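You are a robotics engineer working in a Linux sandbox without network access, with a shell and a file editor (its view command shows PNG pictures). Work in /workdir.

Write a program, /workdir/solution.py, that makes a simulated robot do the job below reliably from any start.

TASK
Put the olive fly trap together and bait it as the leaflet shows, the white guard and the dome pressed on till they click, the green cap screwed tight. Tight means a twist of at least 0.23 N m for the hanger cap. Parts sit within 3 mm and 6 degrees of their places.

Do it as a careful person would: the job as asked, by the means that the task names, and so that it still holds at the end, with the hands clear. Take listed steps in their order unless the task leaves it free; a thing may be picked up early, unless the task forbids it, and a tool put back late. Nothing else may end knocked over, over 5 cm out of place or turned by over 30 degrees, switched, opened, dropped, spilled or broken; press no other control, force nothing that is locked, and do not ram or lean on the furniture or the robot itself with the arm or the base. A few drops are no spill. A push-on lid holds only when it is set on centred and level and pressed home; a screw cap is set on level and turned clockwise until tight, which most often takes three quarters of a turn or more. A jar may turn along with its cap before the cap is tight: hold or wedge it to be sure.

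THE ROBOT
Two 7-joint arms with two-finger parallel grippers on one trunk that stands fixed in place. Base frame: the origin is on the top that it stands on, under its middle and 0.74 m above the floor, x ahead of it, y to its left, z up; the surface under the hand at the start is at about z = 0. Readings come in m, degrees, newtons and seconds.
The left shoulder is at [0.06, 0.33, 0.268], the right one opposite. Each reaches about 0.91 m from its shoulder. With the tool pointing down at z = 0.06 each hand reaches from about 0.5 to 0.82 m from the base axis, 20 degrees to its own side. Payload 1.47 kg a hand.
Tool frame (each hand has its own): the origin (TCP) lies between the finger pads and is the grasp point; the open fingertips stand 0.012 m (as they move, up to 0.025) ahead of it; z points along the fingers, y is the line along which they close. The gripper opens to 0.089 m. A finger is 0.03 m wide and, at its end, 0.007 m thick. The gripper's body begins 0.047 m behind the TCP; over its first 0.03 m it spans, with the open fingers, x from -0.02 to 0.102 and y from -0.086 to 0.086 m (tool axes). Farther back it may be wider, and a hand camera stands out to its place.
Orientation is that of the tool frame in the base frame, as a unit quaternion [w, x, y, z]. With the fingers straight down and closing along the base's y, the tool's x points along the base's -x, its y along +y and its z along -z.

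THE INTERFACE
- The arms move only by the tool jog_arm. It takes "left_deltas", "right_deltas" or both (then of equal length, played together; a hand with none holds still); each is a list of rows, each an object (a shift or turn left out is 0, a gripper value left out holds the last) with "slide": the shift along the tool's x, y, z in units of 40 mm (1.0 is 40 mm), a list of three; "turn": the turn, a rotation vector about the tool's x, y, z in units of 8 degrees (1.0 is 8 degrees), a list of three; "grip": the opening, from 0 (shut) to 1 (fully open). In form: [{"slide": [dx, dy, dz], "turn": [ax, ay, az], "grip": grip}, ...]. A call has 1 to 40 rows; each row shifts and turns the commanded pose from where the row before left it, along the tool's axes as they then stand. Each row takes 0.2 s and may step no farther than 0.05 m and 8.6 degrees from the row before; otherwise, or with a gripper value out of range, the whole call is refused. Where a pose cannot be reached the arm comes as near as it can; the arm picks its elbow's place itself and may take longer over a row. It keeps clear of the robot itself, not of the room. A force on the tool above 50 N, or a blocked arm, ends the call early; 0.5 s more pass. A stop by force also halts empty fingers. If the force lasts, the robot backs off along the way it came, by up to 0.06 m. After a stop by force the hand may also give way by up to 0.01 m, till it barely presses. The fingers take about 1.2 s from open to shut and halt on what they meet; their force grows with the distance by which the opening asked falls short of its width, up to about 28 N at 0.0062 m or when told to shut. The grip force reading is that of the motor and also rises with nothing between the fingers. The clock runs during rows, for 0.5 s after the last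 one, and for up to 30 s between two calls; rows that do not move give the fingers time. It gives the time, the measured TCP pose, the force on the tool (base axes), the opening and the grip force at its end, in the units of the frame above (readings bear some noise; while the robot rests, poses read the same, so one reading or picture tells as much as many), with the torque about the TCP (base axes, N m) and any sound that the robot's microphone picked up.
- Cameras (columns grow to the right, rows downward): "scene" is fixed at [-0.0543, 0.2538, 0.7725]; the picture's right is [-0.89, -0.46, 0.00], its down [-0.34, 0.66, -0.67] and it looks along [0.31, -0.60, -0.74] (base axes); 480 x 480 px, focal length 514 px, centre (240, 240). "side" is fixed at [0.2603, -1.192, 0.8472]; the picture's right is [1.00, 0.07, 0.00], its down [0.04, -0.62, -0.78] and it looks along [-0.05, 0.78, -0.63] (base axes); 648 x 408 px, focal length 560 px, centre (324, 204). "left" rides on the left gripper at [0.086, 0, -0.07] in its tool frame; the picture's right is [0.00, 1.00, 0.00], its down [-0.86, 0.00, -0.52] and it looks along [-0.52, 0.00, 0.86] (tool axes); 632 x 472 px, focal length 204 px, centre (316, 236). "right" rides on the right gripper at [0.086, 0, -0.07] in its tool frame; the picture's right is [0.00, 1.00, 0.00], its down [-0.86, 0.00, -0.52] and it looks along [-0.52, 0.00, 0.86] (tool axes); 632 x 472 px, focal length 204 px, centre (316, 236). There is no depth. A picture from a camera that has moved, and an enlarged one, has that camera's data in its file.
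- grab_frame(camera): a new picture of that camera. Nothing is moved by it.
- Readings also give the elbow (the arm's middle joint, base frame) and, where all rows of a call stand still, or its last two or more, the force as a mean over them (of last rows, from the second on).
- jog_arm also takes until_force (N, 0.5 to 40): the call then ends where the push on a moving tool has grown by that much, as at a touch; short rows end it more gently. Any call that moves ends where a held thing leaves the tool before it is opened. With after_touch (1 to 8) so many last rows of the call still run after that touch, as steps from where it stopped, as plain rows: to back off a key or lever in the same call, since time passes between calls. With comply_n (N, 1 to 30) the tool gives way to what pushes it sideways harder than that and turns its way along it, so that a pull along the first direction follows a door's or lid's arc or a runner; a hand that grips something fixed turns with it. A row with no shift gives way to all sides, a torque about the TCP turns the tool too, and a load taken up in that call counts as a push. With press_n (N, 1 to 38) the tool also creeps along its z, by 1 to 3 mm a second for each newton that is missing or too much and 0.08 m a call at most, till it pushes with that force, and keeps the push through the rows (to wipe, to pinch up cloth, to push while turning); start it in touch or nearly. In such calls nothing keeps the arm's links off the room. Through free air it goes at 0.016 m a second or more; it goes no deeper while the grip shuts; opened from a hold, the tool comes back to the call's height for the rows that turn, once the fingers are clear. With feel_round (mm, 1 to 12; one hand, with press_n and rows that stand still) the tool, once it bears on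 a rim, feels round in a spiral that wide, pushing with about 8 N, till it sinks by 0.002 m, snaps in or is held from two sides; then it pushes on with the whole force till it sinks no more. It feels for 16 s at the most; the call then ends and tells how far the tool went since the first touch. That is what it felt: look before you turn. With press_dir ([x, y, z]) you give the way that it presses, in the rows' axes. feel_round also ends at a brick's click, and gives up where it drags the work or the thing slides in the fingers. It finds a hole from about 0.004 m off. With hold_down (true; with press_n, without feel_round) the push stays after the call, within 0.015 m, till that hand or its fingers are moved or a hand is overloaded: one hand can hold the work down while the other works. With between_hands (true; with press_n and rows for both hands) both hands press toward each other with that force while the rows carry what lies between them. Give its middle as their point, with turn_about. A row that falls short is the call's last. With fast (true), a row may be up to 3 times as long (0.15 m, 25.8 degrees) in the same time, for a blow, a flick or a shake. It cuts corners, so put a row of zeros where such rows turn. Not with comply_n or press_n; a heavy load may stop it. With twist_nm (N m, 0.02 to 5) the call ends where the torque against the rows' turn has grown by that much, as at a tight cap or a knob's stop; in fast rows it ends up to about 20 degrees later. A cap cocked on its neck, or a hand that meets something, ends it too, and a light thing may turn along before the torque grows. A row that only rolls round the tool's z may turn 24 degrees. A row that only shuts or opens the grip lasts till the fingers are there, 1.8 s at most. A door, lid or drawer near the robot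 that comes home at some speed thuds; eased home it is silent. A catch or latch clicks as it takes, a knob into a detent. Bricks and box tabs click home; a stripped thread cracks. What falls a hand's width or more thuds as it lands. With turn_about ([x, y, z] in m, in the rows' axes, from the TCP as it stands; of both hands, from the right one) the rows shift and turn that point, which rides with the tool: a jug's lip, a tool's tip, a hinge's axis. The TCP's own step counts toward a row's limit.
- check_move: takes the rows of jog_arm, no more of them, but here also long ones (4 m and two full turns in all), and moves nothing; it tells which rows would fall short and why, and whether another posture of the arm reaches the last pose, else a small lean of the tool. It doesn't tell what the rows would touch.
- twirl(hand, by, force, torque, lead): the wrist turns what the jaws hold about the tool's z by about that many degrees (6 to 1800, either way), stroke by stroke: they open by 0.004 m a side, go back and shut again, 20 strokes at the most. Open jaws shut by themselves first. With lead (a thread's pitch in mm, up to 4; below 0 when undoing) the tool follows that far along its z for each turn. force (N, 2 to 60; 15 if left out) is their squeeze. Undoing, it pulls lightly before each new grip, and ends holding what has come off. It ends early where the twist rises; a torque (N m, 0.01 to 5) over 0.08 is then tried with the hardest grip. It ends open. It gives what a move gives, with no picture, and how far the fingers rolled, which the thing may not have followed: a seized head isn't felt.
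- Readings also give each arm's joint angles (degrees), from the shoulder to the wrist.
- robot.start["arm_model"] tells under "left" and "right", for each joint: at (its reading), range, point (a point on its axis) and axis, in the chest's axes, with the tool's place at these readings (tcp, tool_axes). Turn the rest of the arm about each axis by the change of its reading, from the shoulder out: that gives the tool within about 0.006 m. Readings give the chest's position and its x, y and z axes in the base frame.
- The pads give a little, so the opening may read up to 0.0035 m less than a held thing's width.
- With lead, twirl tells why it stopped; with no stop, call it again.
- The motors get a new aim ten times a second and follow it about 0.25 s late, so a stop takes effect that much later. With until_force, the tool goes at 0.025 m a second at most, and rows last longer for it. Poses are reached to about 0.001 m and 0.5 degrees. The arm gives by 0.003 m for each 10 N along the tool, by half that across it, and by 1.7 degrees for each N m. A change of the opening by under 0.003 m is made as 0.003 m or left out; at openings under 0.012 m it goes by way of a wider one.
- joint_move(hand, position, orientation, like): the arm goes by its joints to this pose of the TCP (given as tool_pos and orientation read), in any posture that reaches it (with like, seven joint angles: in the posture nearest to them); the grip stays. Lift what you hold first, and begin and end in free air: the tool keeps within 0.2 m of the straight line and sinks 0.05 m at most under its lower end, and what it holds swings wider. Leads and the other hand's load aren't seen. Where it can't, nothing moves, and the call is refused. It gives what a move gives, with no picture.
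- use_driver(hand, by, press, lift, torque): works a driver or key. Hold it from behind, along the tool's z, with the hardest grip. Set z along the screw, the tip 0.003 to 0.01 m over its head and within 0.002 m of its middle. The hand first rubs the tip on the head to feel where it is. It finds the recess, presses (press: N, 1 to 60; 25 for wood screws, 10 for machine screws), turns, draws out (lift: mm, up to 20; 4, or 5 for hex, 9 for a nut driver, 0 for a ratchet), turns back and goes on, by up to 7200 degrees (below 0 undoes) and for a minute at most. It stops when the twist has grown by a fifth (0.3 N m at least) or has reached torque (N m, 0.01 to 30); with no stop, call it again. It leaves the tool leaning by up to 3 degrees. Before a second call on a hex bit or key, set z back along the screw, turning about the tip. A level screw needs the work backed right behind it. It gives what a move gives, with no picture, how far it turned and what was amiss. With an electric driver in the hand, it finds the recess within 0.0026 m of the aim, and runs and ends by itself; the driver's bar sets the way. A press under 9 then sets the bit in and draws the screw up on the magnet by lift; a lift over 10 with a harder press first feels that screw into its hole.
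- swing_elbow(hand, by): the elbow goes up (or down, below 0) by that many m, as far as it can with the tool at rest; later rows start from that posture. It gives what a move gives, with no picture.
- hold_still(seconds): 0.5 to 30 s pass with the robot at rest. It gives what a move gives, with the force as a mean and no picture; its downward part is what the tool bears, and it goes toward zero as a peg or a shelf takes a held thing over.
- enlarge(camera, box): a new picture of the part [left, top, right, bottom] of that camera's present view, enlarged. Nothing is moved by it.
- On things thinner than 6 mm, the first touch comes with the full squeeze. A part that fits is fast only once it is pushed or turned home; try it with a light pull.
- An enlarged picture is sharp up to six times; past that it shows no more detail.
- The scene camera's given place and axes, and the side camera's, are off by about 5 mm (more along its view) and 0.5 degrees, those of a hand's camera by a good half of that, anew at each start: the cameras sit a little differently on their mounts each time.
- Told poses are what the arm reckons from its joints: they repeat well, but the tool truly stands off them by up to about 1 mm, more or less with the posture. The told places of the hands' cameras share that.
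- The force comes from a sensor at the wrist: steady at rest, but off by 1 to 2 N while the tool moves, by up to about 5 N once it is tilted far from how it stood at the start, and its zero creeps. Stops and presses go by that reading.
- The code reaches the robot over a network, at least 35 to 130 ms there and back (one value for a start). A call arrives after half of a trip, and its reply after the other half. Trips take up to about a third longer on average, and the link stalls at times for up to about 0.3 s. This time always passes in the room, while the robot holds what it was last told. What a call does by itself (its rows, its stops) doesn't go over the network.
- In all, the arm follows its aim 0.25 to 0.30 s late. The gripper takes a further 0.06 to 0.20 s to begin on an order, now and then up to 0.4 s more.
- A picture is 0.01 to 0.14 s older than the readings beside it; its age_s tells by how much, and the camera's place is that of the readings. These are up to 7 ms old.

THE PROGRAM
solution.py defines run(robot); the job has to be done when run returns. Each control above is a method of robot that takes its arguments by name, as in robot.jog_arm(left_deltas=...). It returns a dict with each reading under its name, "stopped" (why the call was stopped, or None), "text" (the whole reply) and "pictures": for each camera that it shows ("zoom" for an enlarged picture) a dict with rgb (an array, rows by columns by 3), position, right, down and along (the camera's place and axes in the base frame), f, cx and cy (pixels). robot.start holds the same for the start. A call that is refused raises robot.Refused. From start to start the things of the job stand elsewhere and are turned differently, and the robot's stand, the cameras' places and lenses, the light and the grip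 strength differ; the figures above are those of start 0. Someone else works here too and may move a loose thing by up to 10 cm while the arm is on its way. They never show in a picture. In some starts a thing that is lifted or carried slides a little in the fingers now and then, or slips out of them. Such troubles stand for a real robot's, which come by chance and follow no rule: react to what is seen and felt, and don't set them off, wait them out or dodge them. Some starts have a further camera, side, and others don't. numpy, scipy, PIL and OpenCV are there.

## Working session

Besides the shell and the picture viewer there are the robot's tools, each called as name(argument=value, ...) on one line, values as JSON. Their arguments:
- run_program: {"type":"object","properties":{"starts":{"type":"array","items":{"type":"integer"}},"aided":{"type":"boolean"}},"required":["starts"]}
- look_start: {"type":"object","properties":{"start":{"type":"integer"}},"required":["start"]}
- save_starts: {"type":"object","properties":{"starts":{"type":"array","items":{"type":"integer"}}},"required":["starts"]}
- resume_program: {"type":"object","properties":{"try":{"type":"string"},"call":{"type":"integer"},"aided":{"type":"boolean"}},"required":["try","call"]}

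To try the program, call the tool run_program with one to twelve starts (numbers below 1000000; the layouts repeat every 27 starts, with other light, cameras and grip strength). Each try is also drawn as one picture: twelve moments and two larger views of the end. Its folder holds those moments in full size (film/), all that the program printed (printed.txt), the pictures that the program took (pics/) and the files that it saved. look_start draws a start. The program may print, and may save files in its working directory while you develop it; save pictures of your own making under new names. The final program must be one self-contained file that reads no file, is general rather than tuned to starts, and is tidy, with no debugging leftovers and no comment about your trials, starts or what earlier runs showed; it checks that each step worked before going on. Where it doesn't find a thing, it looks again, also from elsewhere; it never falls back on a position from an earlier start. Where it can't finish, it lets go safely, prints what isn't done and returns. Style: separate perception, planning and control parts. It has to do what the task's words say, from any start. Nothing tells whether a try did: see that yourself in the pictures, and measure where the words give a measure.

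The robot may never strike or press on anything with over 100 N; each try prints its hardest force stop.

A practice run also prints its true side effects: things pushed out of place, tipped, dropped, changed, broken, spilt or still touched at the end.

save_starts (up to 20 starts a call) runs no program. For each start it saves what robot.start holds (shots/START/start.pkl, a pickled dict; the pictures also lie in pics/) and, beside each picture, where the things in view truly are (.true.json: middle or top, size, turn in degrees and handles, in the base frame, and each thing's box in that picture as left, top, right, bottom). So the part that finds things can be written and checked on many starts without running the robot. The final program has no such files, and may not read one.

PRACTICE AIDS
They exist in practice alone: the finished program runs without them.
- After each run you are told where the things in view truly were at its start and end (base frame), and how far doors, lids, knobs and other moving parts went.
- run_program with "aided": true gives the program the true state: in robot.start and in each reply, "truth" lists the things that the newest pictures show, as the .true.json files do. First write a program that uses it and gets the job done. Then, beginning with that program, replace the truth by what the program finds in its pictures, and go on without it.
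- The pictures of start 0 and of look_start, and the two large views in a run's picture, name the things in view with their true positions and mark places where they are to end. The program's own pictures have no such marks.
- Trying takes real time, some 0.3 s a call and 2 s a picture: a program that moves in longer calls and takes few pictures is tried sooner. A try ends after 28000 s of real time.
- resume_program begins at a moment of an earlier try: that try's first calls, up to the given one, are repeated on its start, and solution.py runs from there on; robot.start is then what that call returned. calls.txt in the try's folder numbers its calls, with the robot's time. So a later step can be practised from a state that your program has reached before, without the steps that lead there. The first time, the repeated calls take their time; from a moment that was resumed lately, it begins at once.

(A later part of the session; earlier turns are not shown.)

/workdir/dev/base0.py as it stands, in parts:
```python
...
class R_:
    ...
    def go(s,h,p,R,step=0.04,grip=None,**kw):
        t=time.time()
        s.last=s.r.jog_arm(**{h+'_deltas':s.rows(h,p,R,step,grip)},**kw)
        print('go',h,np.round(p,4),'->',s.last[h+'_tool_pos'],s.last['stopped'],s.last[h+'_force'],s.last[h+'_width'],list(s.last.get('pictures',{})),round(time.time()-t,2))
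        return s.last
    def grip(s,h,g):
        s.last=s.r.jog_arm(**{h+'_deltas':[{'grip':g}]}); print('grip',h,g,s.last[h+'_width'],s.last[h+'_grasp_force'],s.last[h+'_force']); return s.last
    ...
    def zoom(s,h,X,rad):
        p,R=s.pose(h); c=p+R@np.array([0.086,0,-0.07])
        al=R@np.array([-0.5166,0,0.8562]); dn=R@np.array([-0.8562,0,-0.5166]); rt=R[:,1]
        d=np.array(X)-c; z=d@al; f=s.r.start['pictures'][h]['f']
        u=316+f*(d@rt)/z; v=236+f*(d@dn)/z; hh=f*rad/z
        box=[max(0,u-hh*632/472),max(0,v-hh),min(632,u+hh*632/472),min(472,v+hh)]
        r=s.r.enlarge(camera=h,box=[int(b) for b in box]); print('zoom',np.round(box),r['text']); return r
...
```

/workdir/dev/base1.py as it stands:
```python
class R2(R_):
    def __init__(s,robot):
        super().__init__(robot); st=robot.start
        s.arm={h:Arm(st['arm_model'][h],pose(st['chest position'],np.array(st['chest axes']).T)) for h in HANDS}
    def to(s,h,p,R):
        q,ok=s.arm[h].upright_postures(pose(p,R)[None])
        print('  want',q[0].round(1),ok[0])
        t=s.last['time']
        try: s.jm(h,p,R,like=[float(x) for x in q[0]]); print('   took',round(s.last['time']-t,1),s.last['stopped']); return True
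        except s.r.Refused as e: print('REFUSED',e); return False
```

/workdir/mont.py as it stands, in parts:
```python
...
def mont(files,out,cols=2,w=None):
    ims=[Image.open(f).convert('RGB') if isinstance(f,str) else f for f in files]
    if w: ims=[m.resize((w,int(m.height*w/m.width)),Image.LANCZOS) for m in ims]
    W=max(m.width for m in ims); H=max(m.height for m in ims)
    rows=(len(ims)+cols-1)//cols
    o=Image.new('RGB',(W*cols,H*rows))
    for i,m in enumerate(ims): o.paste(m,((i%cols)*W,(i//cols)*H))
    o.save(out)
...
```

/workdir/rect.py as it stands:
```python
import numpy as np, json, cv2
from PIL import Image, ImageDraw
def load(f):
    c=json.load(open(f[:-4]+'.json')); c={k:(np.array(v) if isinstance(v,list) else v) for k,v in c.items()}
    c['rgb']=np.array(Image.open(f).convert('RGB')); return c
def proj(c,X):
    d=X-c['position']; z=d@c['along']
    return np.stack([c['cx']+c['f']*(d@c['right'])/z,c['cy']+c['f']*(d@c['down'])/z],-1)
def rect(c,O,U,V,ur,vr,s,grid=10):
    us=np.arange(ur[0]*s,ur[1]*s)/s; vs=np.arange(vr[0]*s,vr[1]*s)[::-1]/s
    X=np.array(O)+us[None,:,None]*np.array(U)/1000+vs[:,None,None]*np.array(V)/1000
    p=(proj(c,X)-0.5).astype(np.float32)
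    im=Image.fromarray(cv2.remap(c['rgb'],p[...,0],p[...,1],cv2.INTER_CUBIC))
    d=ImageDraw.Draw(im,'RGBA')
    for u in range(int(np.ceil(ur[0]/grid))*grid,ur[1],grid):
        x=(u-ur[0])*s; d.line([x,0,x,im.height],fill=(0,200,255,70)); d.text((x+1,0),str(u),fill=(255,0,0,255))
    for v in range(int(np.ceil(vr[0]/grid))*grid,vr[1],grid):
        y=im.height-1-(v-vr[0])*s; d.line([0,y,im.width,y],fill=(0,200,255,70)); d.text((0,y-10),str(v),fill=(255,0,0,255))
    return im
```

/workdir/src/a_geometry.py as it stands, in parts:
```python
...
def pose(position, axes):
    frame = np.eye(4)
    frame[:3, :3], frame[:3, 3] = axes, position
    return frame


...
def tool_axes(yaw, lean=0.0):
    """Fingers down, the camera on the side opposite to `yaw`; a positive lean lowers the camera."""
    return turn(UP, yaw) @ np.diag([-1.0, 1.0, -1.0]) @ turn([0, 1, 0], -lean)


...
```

run_program(starts=[2])

```text
start 2: the program ran to its end; ended at 77 s after 59 calls; force stops 0; side effects: none; picture: runs/007_start2/film.png
truly, at the start (base frame, m): fly trap base middle [0.213, -0.051, 0.021], turned 149.0 degrees; bait tablet middle [0.056, -0.231, 0.01], turned -179.0 degrees; bait tablet middle [0.441, 0.184, 0.01], turned -138.0 degrees; lure cage middle [0.292, 0.18, 0.024], turned -49.0 degrees; scent lure middle [0.385, -0.045, 0.026], turned 142.0 degrees; bee guard middle [0.344, 0.048, 0.007], turned 87.0 degrees; trap dome middle [0.278, -0.249, 0.054], turned -74.0 degrees; hanger cap middle [0.234, -0.416, 0.025], turned -145.0 degrees; fly trap leaflet middle [0.564, -0.119, 0.133], turned -90.0 degrees
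truly, at the end (base frame, m): fly trap base middle [0.212, -0.052, 0.021], turned 148.0 degrees; bait tablet middle [0.056, -0.231, 0.01], turned -179.0 degrees; bait tablet middle [0.441, 0.184, 0.01], turned -138.0 degrees; lure cage middle [0.292, 0.18, 0.024], turned -49.0 degrees; scent lure middle [0.385, -0.045, 0.026], turned 142.0 degrees; bee guard middle [0.423, 0.004, 0.007], turned 88.0 degrees; trap dome middle [0.277, -0.251, 0.054], turned -74.0 degrees; hanger cap middle [0.234, -0.416, 0.025], turned -145.0 degrees; right harvest box middle [0.59, -0.54, 0.038], turned -88.0 degrees; left harvest box middle [0.59, 0.34, 0.038], turned -92.0 degrees
zoom [194.  55. 438. 237.] 2.59 times; it has an f, cx and cy of its own
  want [ 47.8   3.7   0.  117.6 -15.8 101.1 -19.2] True
jm right [ 0.3122 -0.155   0.22  ] [0.3127, -0.1541, 0.22] [41.5, 3.8, 6.4, 117.4, -15.9, 101.2, -18.8]
   took 2.2 None
go right [ 0.3122 -0.155   0.12  ] -> [0.3119, -0.156, 0.12] None [-0.7, -1.1, -0.6] 0.0888 [] 1.24
zoom [221. 162. 411. 304.] 3.34 times; it has an f, cx and cy of its own
[45.6, 12.4, 1.6, 124.5, -16.2, 86.2, -15.1]
go right [ 0.3122 -0.155   0.22  ] -> [0.312, -0.1554, 0.2204] None [-0.9, -1.0, -0.6] 0.0888 [] 1.01
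  want [ 48.3   5.4   0.  115.5 -15.5 101.6 -18.9] True
jm right [ 0.3156 -0.1456  0.22  ] [0.3152, -0.1458, 0.2203] [45.6, 5.5, 2.9, 115.4, -15.5, 101.9, -18.7]
   took 0.8 None
go right [ 0.3156 -0.1456  0.07  ] -> [0.3166, -0.1454, 0.0691] None [-0.8, -0.6, -0.4] 0.0888 [] 1.27
zoom [220. 212. 410. 354.] 3.32 times; it has an f, cx and cy of its own
[47.9, 20.0, -0.7, 123.5, -15.9, 79.6, -13.6]
go right [ 0.3156 -0.1456  0.22  ] -> [0.3154, -0.146, 0.221] None [-1.0, -1.0, -0.8] 0.0888 [] 1.22
  want [-16.3 -46.2  -0.  142.7   0.   83.4 -51.3] True
jm right [ 0.3 -0.4  0.3] [0.2995, -0.3997, 0.2998] [-16.1, -46.5, -0.2, 142.9, 0.0, 83.4, -51.2]
   took 2.0 None
  want [-40.7 -66.7  -0.  176.9   0.   69.8 -75.8] True
jm right [ 0.193  -0.4447  0.14  ] [0.1924, -0.4448, 0.1393] [-39.4, -66.9, -2.1, 177.0, -1.8, 69.8, -74.6]
   took 1.5 None
zoom [239. 104. 394. 219.] 4.07 times; it has an f, cx and cy of its own
  want [-17.  -44.7  -0.  175.8   0.   49.  -52. ] True
jm right [ 0.2668 -0.3931  0.1   ] [0.2667, -0.3925, 0.1001] [-16.1, -44.8, -1.0, 175.7, -0.9, 49.2, -51.2]
   took 1.3 None
zoom [245. 218. 389. 325.] 4.37 times; it has an f, cx and cy of its own
  want [-17.2 -77.6  -0.  179.6   0.   78.   37.8] True
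jm right [ 0.2053 -0.375   0.14  ] [0.2052, -0.3749, 0.1394] [-17.2, -77.8, 0.4, 179.7, 0.2, 78.1, 38.1]
   took 2.6 None
zoom [238. 104. 393. 219.] 4.10 times; it has an f, cx and cy of its own
  want [-42.4  -4.4  -0.  126.7   9.1 101.9  10.9] True
jm right [ 0.2684 -0.4651  0.22  ] [0.2682, -0.4654, 0.2194] [-39.6, -4.5, -2.8, 126.7, 9.0, 101.9, 10.8]
   took 2.3 None
go right [ 0.2684 -0.4651  0.055 ] -> [0.2676, -0.4652, 0.0552] None [1.0, 0.2, 0.0] 0.0888 [] 1.35
zoom [251. 215. 380. 311.] 4.87 times; it has an f, cx and cy of its own
[-38.4, 14.0, -3.3, 135.8, 10.4, 74.8, 6.7]
go right [ 0.2684 -0.4651  0.22  ] -> [0.2686, -0.4655, 0.2209] None [1.4, -0.1, -0.1] 0.0888 [] 1.42
```

```bash
cd /workdir; cut -c1-130 runs/007_start2/printed.txt | grep -v '^zoom' | head -70
```

```text
  want [-35.3 -36.6  -0.  137.4   0.   79.2 -35.3] True
jm right [ 0.3 -0.5  0.3] [0.2999, -0.5001, 0.2998] [-34.5, -36.7, -0.5, 137.5, -0.5, 79.2, -34.7]
   took 2.8 None
  want [ 43.8 -28.7   0.  132.    0.   76.7 -46.2] True
jm left [0.3 0.1 0.3] [0.3001, 0.1004, 0.2995] [44.8, -28.9, -1.0, 132.2, -0.4, 76.5, -45.9]
   took 2.6 None
  want [  64.3    0.3    0.   136.     0.    43.7 -115.7] True
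jm left [ 0.243 -0.051  0.12 ] [0.2428, -0.051, 0.1195] [61.8, 0.5, 2.6, 135.8, -0.1, 43.9, -115.7]
   took 2.1 None
  want [ 68.1   0.7   0.  139.6   0.   39.8 -51.9] True
jm left [ 0.213 -0.051  0.1  ] [0.213, -0.0509, 0.0993] [62.6, 0.7, 5.5, 139.6, -0.2, 39.6, -51.6]
   took 2.2 None
  want [ 69.2 -13.5   0.  146.8   0.   46.7   9.2] True
jm left [ 0.188  -0.0077  0.14  ] [0.1877, -0.0074, 0.1404] [64.9, -13.7, 4.3, 146.9, 1.7, 46.7, 7.8]
   took 2.0 None
  want [ 68.1  -9.3  -0.  131.9   0.   57.5  68.1] True
jm left [ 0.213 -0.051  0.2  ] [0.2134, -0.0509, 0.2005] [63.2, -9.5, 4.7, 131.9, 1.1, 57.5, 67.4]
   took 2.1 None
  want [ 72.1  -1.1  -0.  141.6   0.   39.5  72.1] True
jm left [ 0.183 -0.051  0.1  ] [0.183, -0.0511, 0.1002] [64.0, -1.1, 8.1, 141.6, 0.4, 39.5, 71.8]
   took 1.2 None
  want [ 75.3  -4.2  -0.  126.5   0.   57.7 120.3] True
jm left [ 0.1706 -0.0934  0.2   ] [0.1708, -0.0936, 0.2002] [63.4, -4.3, 11.7, 126.4, 0.9, 57.9, 119.7]
   took 1.8 None
  want [ 90.   37.    0.   70.7 -22.4 111.7 -30.9] True
REFUSED it found no way there; nothing moved
  want [ 25.4 -35.2   0.  167.1   0.   48.1 -64.6] True
jm left [0.292 0.22  0.12 ] [0.292, 0.2201, 0.12] [25.8, -35.3, -0.6, 167.2, -0.4, 48.0, -64.4]
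   took 4.6 None
  want [ 62.   -6.    0.  129.5 -25.9  94.3 -31. ] True
jm left [0.2851 0.1406 0.22  ] [0.2852, 0.1405, 0.2201] [62.6, -6.1, -0.7, 129.4, -25.8, 94.3, -31.2]
   took 1.7 None
go left [0.2851 0.1406 0.055 ] -> [0.2861, 0.1417, 0.0548] None [0.0, -0.6, 0.0] 0.0888 [] 1.7
[60.0, 13.6, -0.3, 137.1, -29.2, 69.5, -19.6]
go left [0.2851 0.1406 0.22  ] -> [0.2831, 0.1407, 0.2204] None [-0.3, 0.0, -0.1] 0.0888 [] 1.33
  want [ 45.9   5.4   0.  117.9 -37.5  85.1 -46.1] True
jm left [0.4332 0.155  0.22  ] [0.4324, 0.1541, 0.2199] [50.3, 5.3, -4.5, 118.0, -37.0, 84.8, -46.2]
   took 1.9 None
go left [0.4332 0.155  0.05  ] -> [0.4335, 0.1566, 0.0501] None [0.2, -0.3, 0.0] 0.0888 [] 2.25
[43.2, 23.7, 0.5, 123.4, -43.0, 66.1, -31.5]
go left [0.4332 0.155  0.22  ] -> [0.434, 0.1551, 0.2196] None [0.4, -0.1, 0.0] 0.0888 [] 2.05
  want [ 71.    0.7   0.  123.9 -40.   81.6 -48.4] True
jm left [0.3228 0.0268 0.22  ] [0.323, 0.0269, 0.2194] [54.9, 0.9, 16.1, 123.7, -40.0, 81.8, -48.4]
   took 2.0 None
go left [0.3228 0.0268 0.06  ] -> [0.324, 0.0259, 0.0614] None [0.3, -0.4, 2.7] 0.0888 [] 1.65
[54.3, 19.3, 14.9, 128.6, -50.3, 66.5, -30.6]
go left [0.3228 0.0268 0.22  ] -> [0.3219, 0.0273, 0.2202] None [0.0, -0.2, 0.2] 0.0888 [] 1.6
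  want [ 67.3  36.4   0.   72.7 -29.8 105.1 -41.6] True
jm left [ 0.3713 -0.0826  0.22  ] [0.3715, -0.0827, 0.2201] [66.2, 36.4, 1.6, 72.5, -30.3, 105.4, -41.2]
   took 2.6 None
go left [ 0.3713 -0.0826  0.06  ] -> [0.3719, -0.0815, 0.0603] None [0.1, -0.2, 0.3] 0.0888 [] 1.73
[64.6, 47.3, 2.4, 80.5, -30.9, 89.2, -32.0]
go left [ 0.3713 -0.0826  0.22  ] -> [0.3707, -0.0824, 0.2198] None [0.0, 0.2, 0.0] 0.0888 [] 1.38
  want [-16.2 -46.2   0.  142.7   0.   83.5 -16.3] True
jm left [0.3 0.4 0.3] [0.2999, 0.4004, 0.3003] [-15.9, -46.3, -0.3, 142.8, -0.3, 83.3, -15.9]
   took 2.5 None
  want [ 27.  -44.7  -0.  163.4   0.   61.3 117. ] True
jm right [ 0.278 -0.219  0.17 ] [0.2779, -0.2189, 0.1697] [26.4, -44.5, 0.4, 163.2, 0.5, 61.5, 116.7]
   took 3.7 None
  want [ 20.4 -48.3  -0.  165.1   0.   63.2  20.4] True
jm right [ 0.278 -0.249  0.17 ] [0.2778, -0.2493, 0.1704] [19.8, -48.6, 0.4, 165.2, 0.4, 63.3, 19.8]
   took 2.8 None
  want [  5.5 -53.6  -0.  164.1   0.   69.5 -84.5] True
jm right [ 0.278 -0.309  0.19 ] [0.2782, -0.3093, 0.1901] [5.1, -53.7, 0.0, 164.1, 0.3, 69.5, -85.1]
   took 2.9 None
  want [ 47.8   3.7   0.  117.6 -15.8 101.1 -19.2] True
jm right [ 0.3122 -0.155   0.22  ] [0.3127, -0.1541, 0.22] [41.5, 3.8, 6.4, 117.4, -15.9, 101.2, -18.8]
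   took 2.2 None
go right [ 0.3122 -0.155   0.12  ] -> [0.3119, -0.156, 0.12] None [-0.7, -1.1, -0.6] 0.0888 [] 1.24
[45.6, 12.4, 1.6, 124.5, -16.2, 86.2, -15.1]
```

```bash
cd /workdir; python3 - <<'EOF'
from rect import *; from mont import mont; import glob
fs=sorted(glob.glob('runs/007_start2/pics/*zoom.png')); print(len(fs))
def sv(i,O,ur,vr,s,g=5):
    c=load(fs[i]); d=np.array(O)-c['position']; d[2]=0; d/=np.linalg.norm(d); U=np.cross(d,[0,0,1])
    print(i,c['position'])
    return rect(c,O,U,[0,0,1],ur,vr,s,g)
mont([sv(7,[0.292,0.18,0],(-25,25),(-5,55),10),sv(8,[0.441,0.184,0],(-25,25),(-5,55),10),sv(10,[0.385,-0.045,0],(-25,25),(-5,55),10),
      sv(19,[0.234,-0.416,0],(-40,40),(-5,55),7)],'v/a.png',4)
mont([sv(14,[0.278,-0.249,0],(-80,80),(-20,125),6,10),sv(15,[0.278,-0.249,0],(-80,80),(-20,125),6,10)],'v/b.png',2)
EOF
```

```text
20
7 [0.2682 0.0336 0.0428]
8 [0.4065 0.0502 0.0382]
10 [ 0.3357 -0.1851  0.0476]
19 [ 0.331  -0.5557  0.0445]
14 [ 0.3493 -0.0518  0.109 ]
15 [ 0.3541 -0.0413  0.0588]
```

View /workdir/v/a.png

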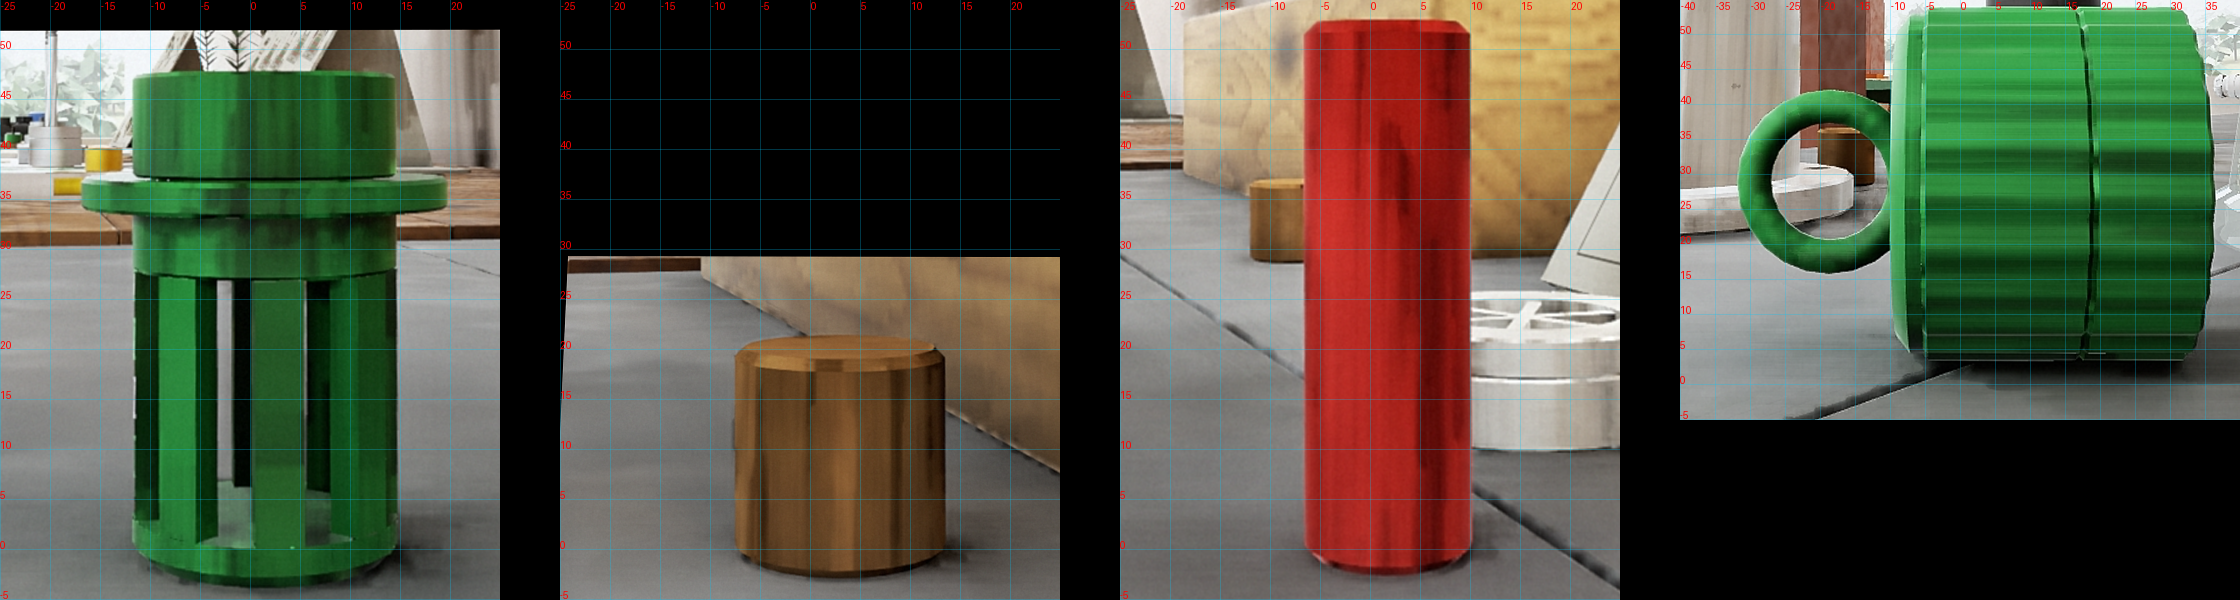

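View /workdir/v/b.png

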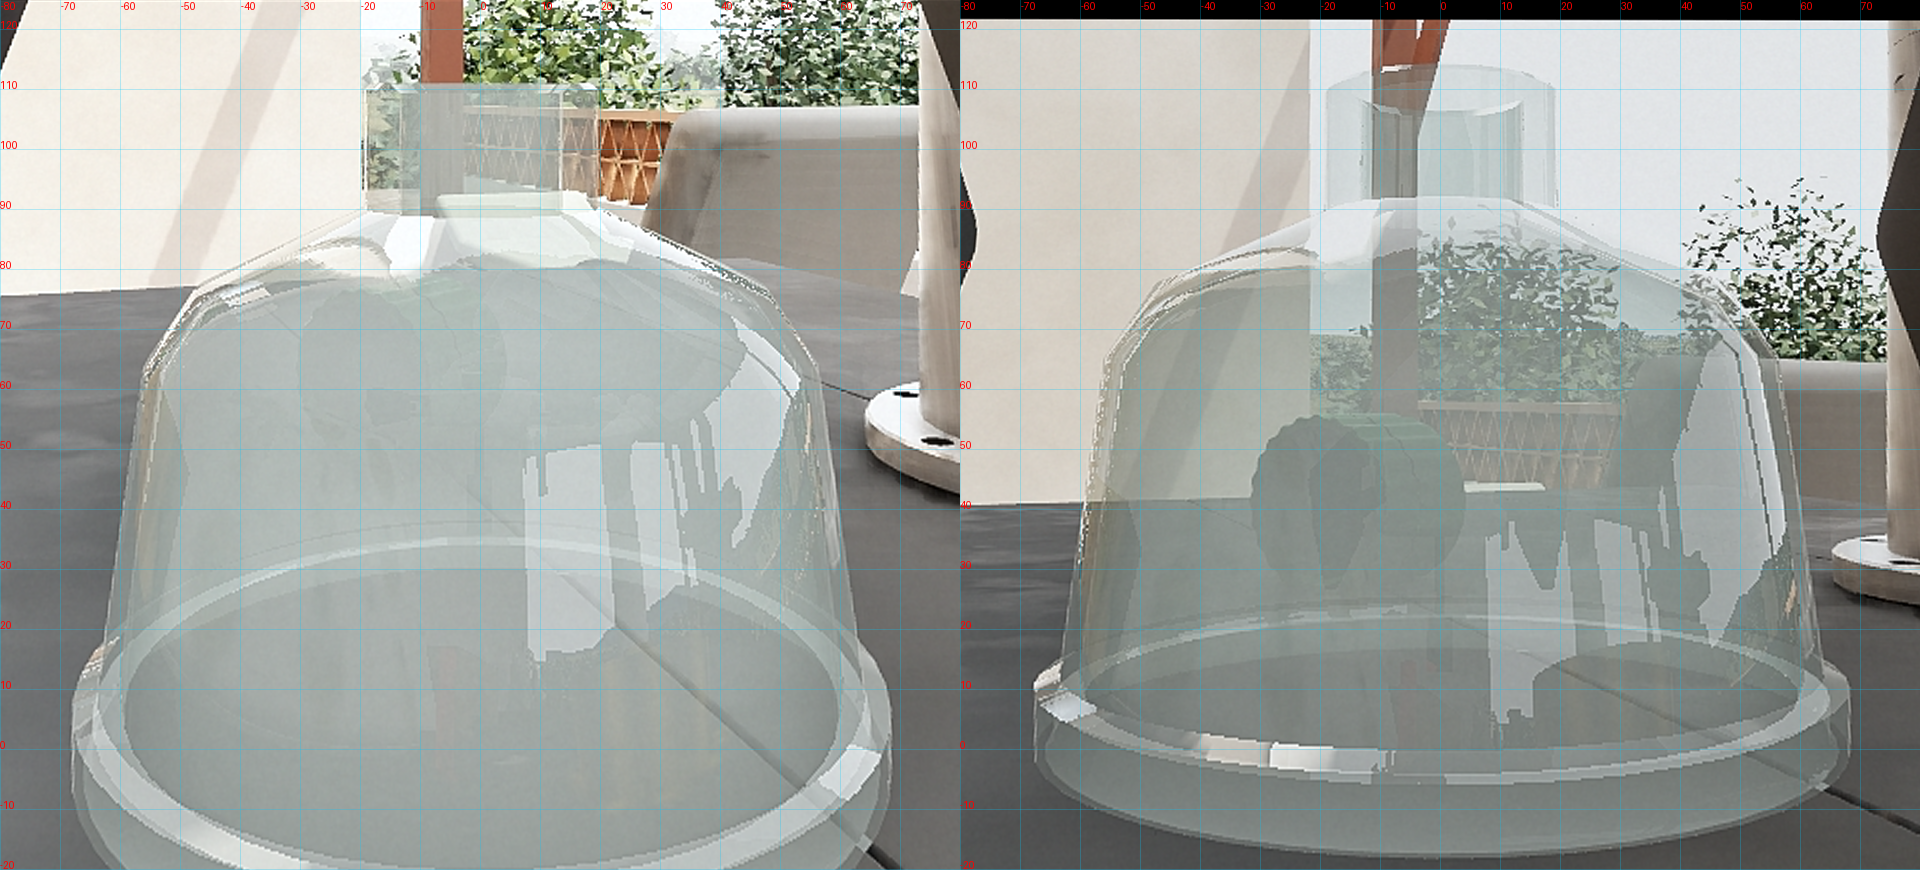

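```bash
cd /workdir; python3 - <<'EOF'
from rect import *; from mont import mont; import glob
fs=sorted(glob.glob('runs/007_start2/pics/*zoom.png'))
def tv(i,O,r,s,g=5):
    c=load(fs[i]); print(i,c['position']-O)
    return rect(c,O,[1,0,0],[0,1,0],(-r,r),(-r,r),s,g)
B=np.array([0.213,-0.051,0])
mont([tv(2,B+[0,0,0.042],70,7,10),tv(5,B+[0,0,0.01],70,7,10)],'v/a.png',2)
mont([fs[i] for i in (0,1,4,6,11,12,16,17,18)],'v/b.png',3)
EOF
```

```text
2 [ 0.0193 -0.03    0.1677]
5 [0.0174 0.0193 0.2589]
```

View /workdir/v/a.png

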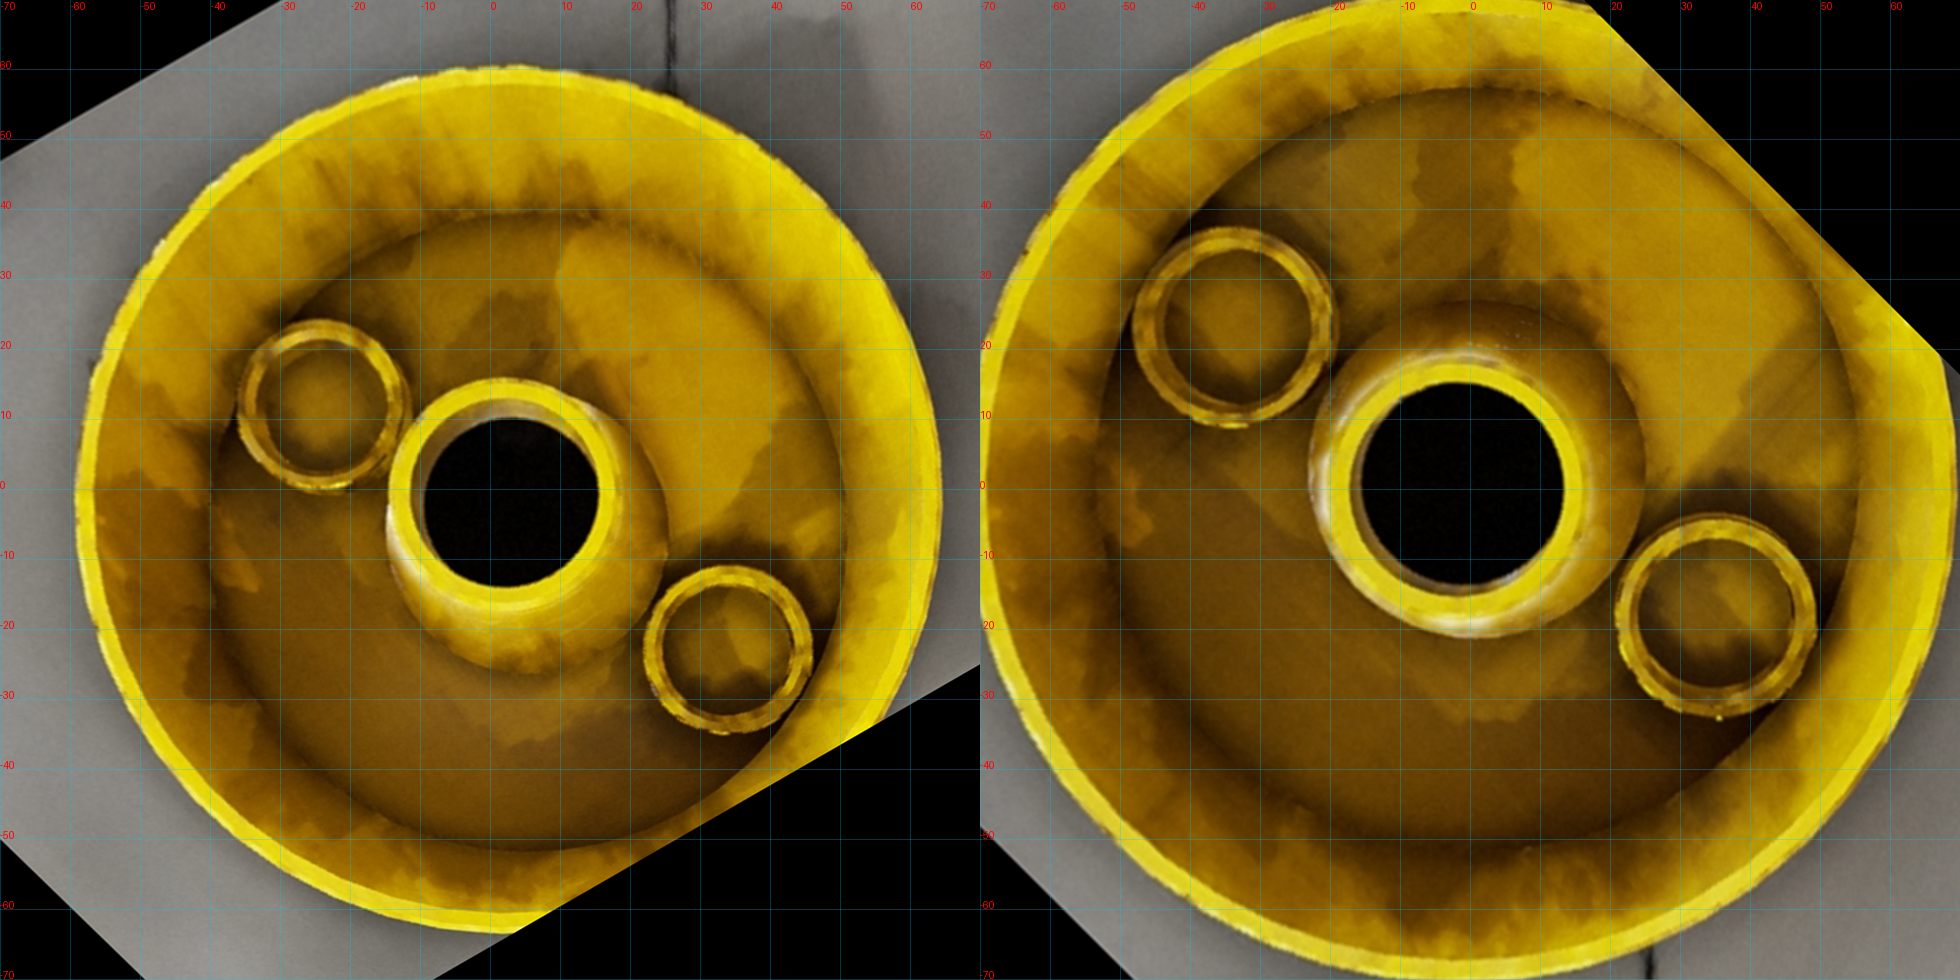

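View /workdir/v/b.png

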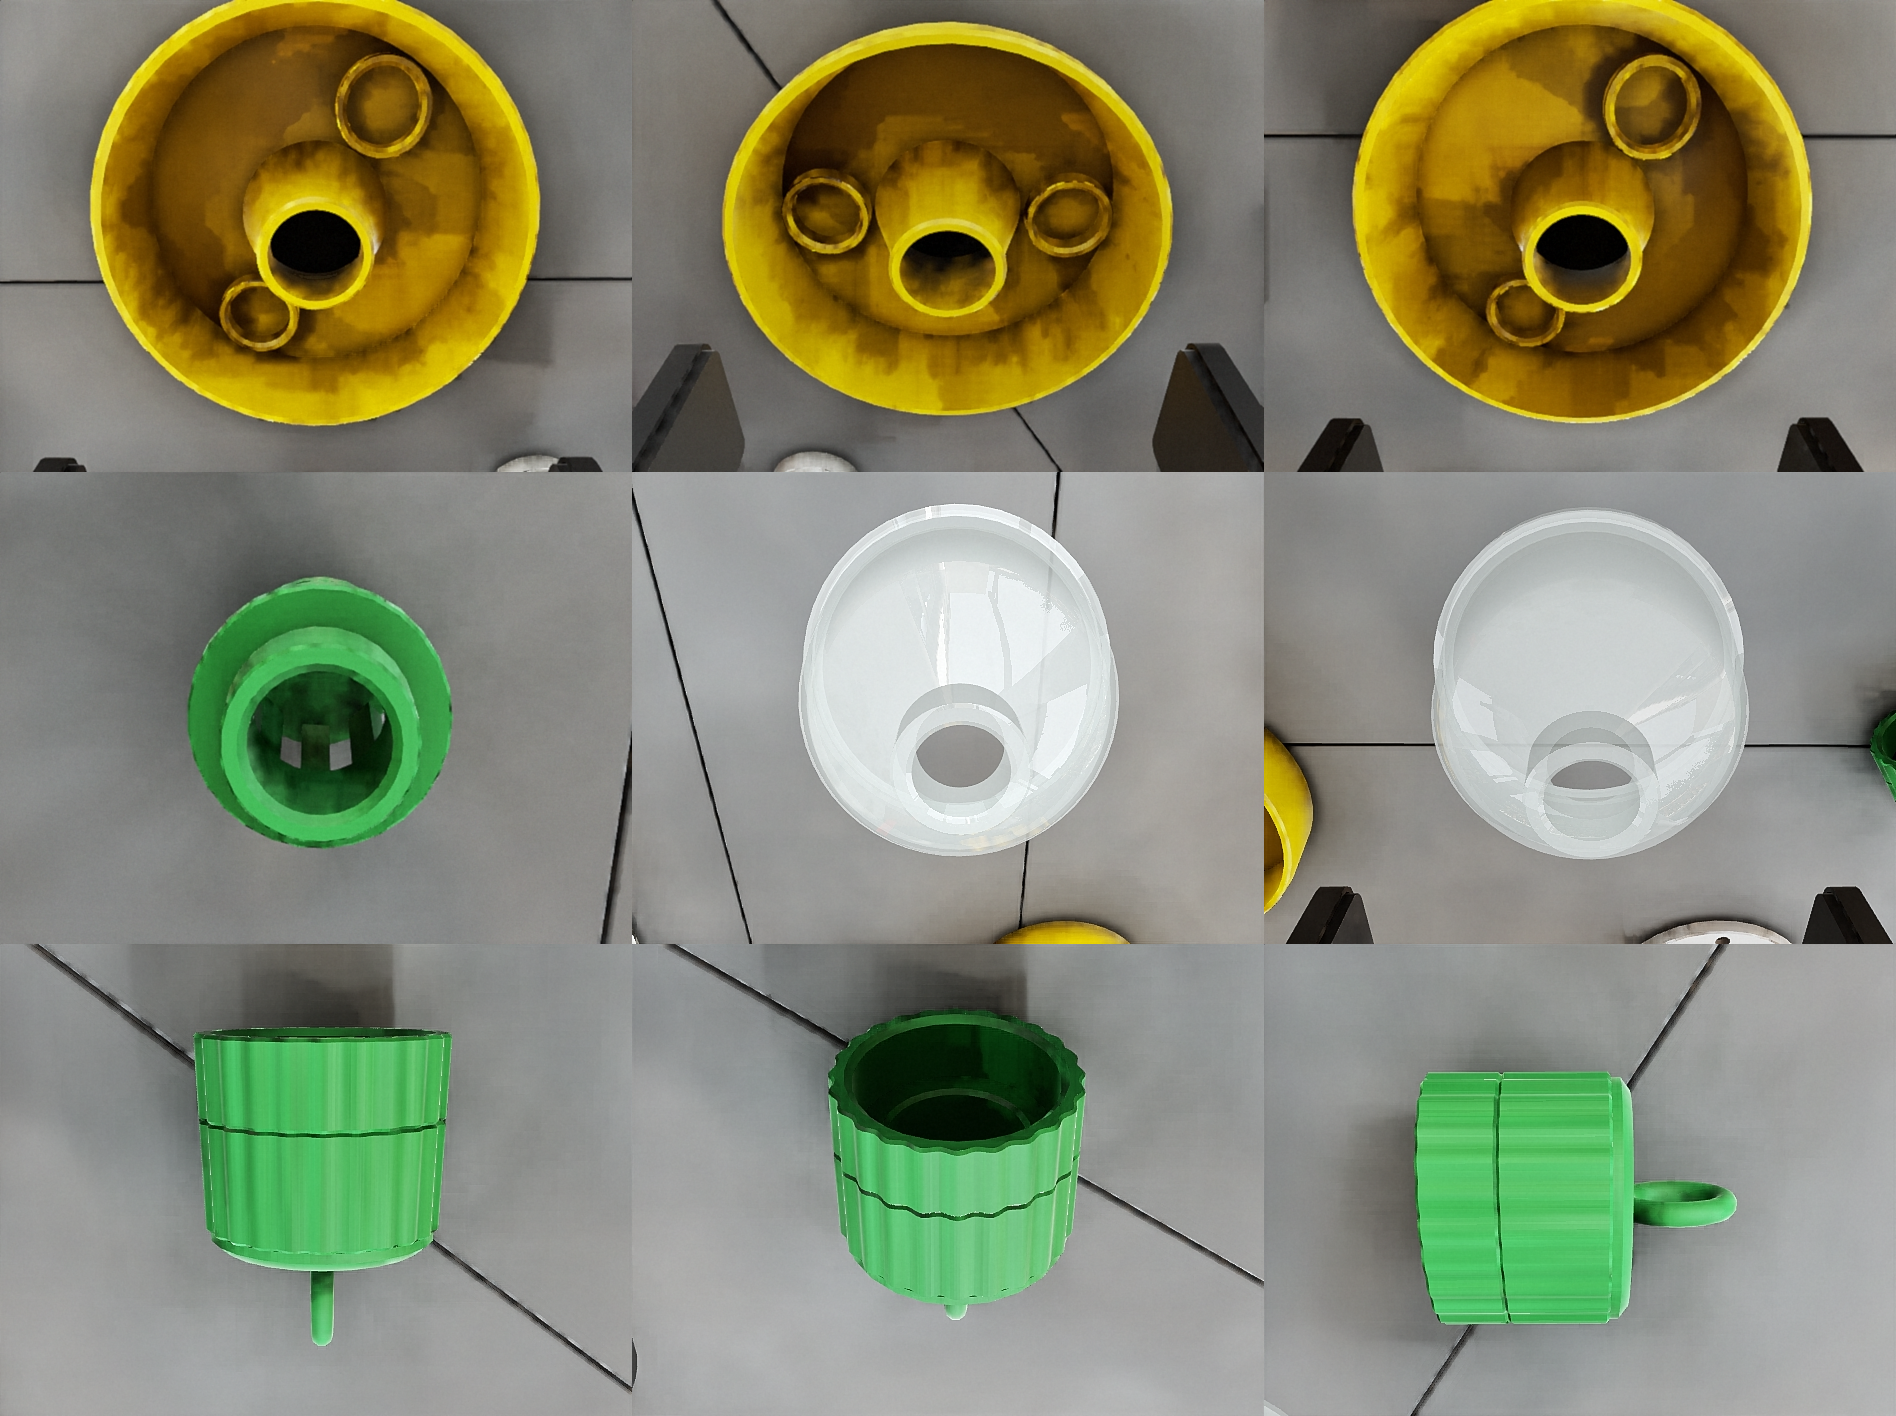

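```bash
cd /workdir; cat > dev/e5.py <<'EOF'
def run(robot):
    r=R2(robot); h='left'
    r.to('right',[0.3,-0.5,0.3],tool_axes(180))
    r.to(h,[0.3,0.15,0.2],tool_axes(90))
    def step(d,n=1,**kw):
        p,R=r.pose(h)
        r.last=robot.jog_arm(left_deltas=[{'slide':list(map(float,R.T@np.array(d)/40))}]*n,**kw)
        p2,R2_=r.pose(h)
        print(d,n,kw,'moved',((p2-p)*1000).round(1),'at',(p2*1000).round(1),Rot.from_matrix(R2_@tool_axes(90).T).as_rotvec(degrees=True).round(2),r.last['left_force'],r.last['stopped'])
    for d in [[0,0,0]]*2+[[0.5,0,0]]*4+[[-0.5,0,0]]*4+[[0,0,0]]+[[0,1,0]]*2+[[0,-1,0]]*2+[[0,0.3,0]]*3: step(d)
    step([0,0,-30],3); step([0,0,0]); step([0,0,-5],4); step([0,0,0],3); step([30,0,0],2); step([0,0,0]);step([-30,0,0],2); step([0,0,0])
    for g in (1,0.6,0.3,0.0):
        r.grip(h,g); r.go(h,[0.3,0.15,0.035],tool_axes(90))
        step([0,0,-2],16,until_force=4); print(r.last['text'].split('right_elbow')[1]); step([0,0,0],2); step([0,0,-1]); step([0,0,0],2); step([0,0,5],3)
EOF
cat src/a_geometry.py dev/base0.py dev/base1.py dev/e5.py > solution.py
```

```text
(no output)
```

run_program(starts=[0])

```text
start 0: the program ran to its end; ended at 64 s after 56 calls; force stops 0; side effects: none; picture: runs/008_start0/film.png
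truly, at the start (base frame, m): fly trap base middle [0.275, -0.156, 0.021], turned -170.0 degrees; bait tablet middle [0.2, -0.392, 0.01], turned 172.0 degrees; bait tablet middle [0.157, -0.182, 0.01], turned -30.0 degrees; lure cage middle [0.411, -0.123, 0.024], turned -59.0 degrees; scent lure middle [0.354, -0.051, 0.026], turned 86.0 degrees; bee guard middle [0.274, -0.001, 0.007], turned -111.0 degrees; trap dome middle [0.332, -0.349, 0.054], turned 179.0 degrees; hanger cap middle [0.251, -0.485, 0.025], turned 7.0 degrees; fly trap leaflet middle [0.577, -0.208, 0.133], turned -88.0 degrees; right harvest box middle [0.59, -0.64, 0.038], turned -88.0 degrees
truly, at the end (base frame, m): fly trap base middle [0.275, -0.156, 0.021], turned -170.0 degrees; bait tablet middle [0.2, -0.392, 0.01], turned 172.0 degrees; bait tablet middle [0.157, -0.182, 0.01], turned -30.0 degrees; lure cage middle [0.411, -0.123, 0.024], turned -59.0 degrees; scent lure middle [0.354, -0.051, 0.026], turned 86.0 degrees; bee guard middle [0.274, -0.001, 0.007], turned -111.0 degrees; trap dome middle [0.332, -0.349, 0.054], turned 179.0 degrees; hanger cap middle [0.251, -0.485, 0.025], turned 7.0 degrees; left harvest box middle [0.59, 0.24, 0.038], turned -92.0 degrees; right harvest box middle [0.59, -0.64, 0.038], turned -88.0 degrees; fly trap leaflet middle [0.577, -0.208, 0.133], turned -88.0 degrees
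  22.4] [0.24 0.08 0.49] [-0.5, 0.4, 2.8] None
[0, 0, 5] 3 {} moved [ 0.  -0.5 14. ] at [300.1 149.7  36.4] [0.32 0.16 0.4 ] [0.2, 0.0, 0.0] None
grip left 0.3 0.0268 0.0 [0.1, 0.1, 0.0]
go left [0.3   0.15  0.035] -> [0.2997, 0.1507, 0.0352] None [0.0, 0.0, -0.1] 0.0268 [] 0.69
[0, 0, -2] 16 {'until_force': 4} moved [  0.4  -0.3 -10.1] at [300.1 150.4  25.1] [-0.16  0.   -0.16] [0.3, 0.0, 0.6] stopped in row 7 (left hand): the force on the tool changed by as much as was asked; the commanded pose now lies on the row's line, as far along as the tool got
: [-0.052, -0.2591, 0.5341]
left joints allow a turn about the tool's z of: [120.0, -230.0]
chest position: [0.0, -0.0001, 0.2678]
chest axes: [[1.0, 0.0, 0.0], [0.0, 1.0, 0.0], [0.0, 0.0, 1.0]]
stopped in row 7 (left hand): the force on the tool changed by as much as was asked; the commanded pose now lies on the row's line, as far along as the tool got
[0, 0, 0] 2 {} moved [-0.1  0.1  0. ] at [300.  150.5  25.1] [-0.24 -0.08 -0.16] [0.3, -0.2, 0.7] None
[0, 0, -1] 1 {} moved [ 0.1  0.  -0.1] at [300.1 150.5  25. ] [-0.16  0.   -0.16] [-0.3, 0.4, 3.1] None
[0, 0, 0] 2 {} moved [ 0.  -0.1  0. ] at [300.1 150.4  25. ] [-0.16  0.   -0.16] [-0.2, 0.3, 3.1] None
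[0, 0, 5] 3 {} moved [-0.6  0.5 14. ] at [299.5 150.9  39. ] [-0.24 -0.08 -0.16] [-0.1, 0.1, 0.0] None
grip left 0.0 0.0 22.8 [0.0, 0.1, 0.1]
go left [0.3   0.15  0.035] -> [0.3003, 0.1495, 0.0351] None [0.2, -0.1, 0.2] 0.0 [] 0.97
[0, 0, -2] 16 {'until_force': 4} moved [  0.    0.  -10.8] at [300.3 149.5  24.3] [-0.16  0.   -0.16] [0.2, 0.0, 0.8] stopped in row 7 (left hand): the force on the tool changed by as much as was asked; the commanded pose now lies on the row's line, as far along as the tool got
: [-0.0519, -0.2589, 0.534]
left joints allow a turn about the tool's z of: [120.0, -230.0]
chest position: [0.0, -0.0001, 0.2678]
chest axes: [[1.0, 0.0, 0.0], [0.0, 1.0, 0.0], [0.0, 0.0, 1.0]]
stopped in row 7 (left hand): the force on the tool changed by as much as was asked; the commanded pose now lies on the row's line, as far along as the tool got
[0, 0, 0] 2 {} moved [-0.1  0.   0.1] at [300.2 149.5  24.4] [-0.24 -0.08 -0.16] [0.3, 0.0, 0.3] None
[0, 0, -1] 1 {} moved [ 0.   0.  -0.1] at [300.2 149.5  24.3] [-0.08 -0.08 -0.16] [-0.6, 0.5, 3.3] None
[0, 0, 0] 2 {} moved [0.1 0.  0. ] at [300.3 149.5  24.3] [-0.16  0.   -0.16] [-0.6, 0.6, 3.1] None
[0, 0, 5] 3 {} moved [-0.2  0.3 13.7] at [300.1 149.8  38. ] [-0.24 -0.08 -0.16] [0.2, 0.2, 0.0] None
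```

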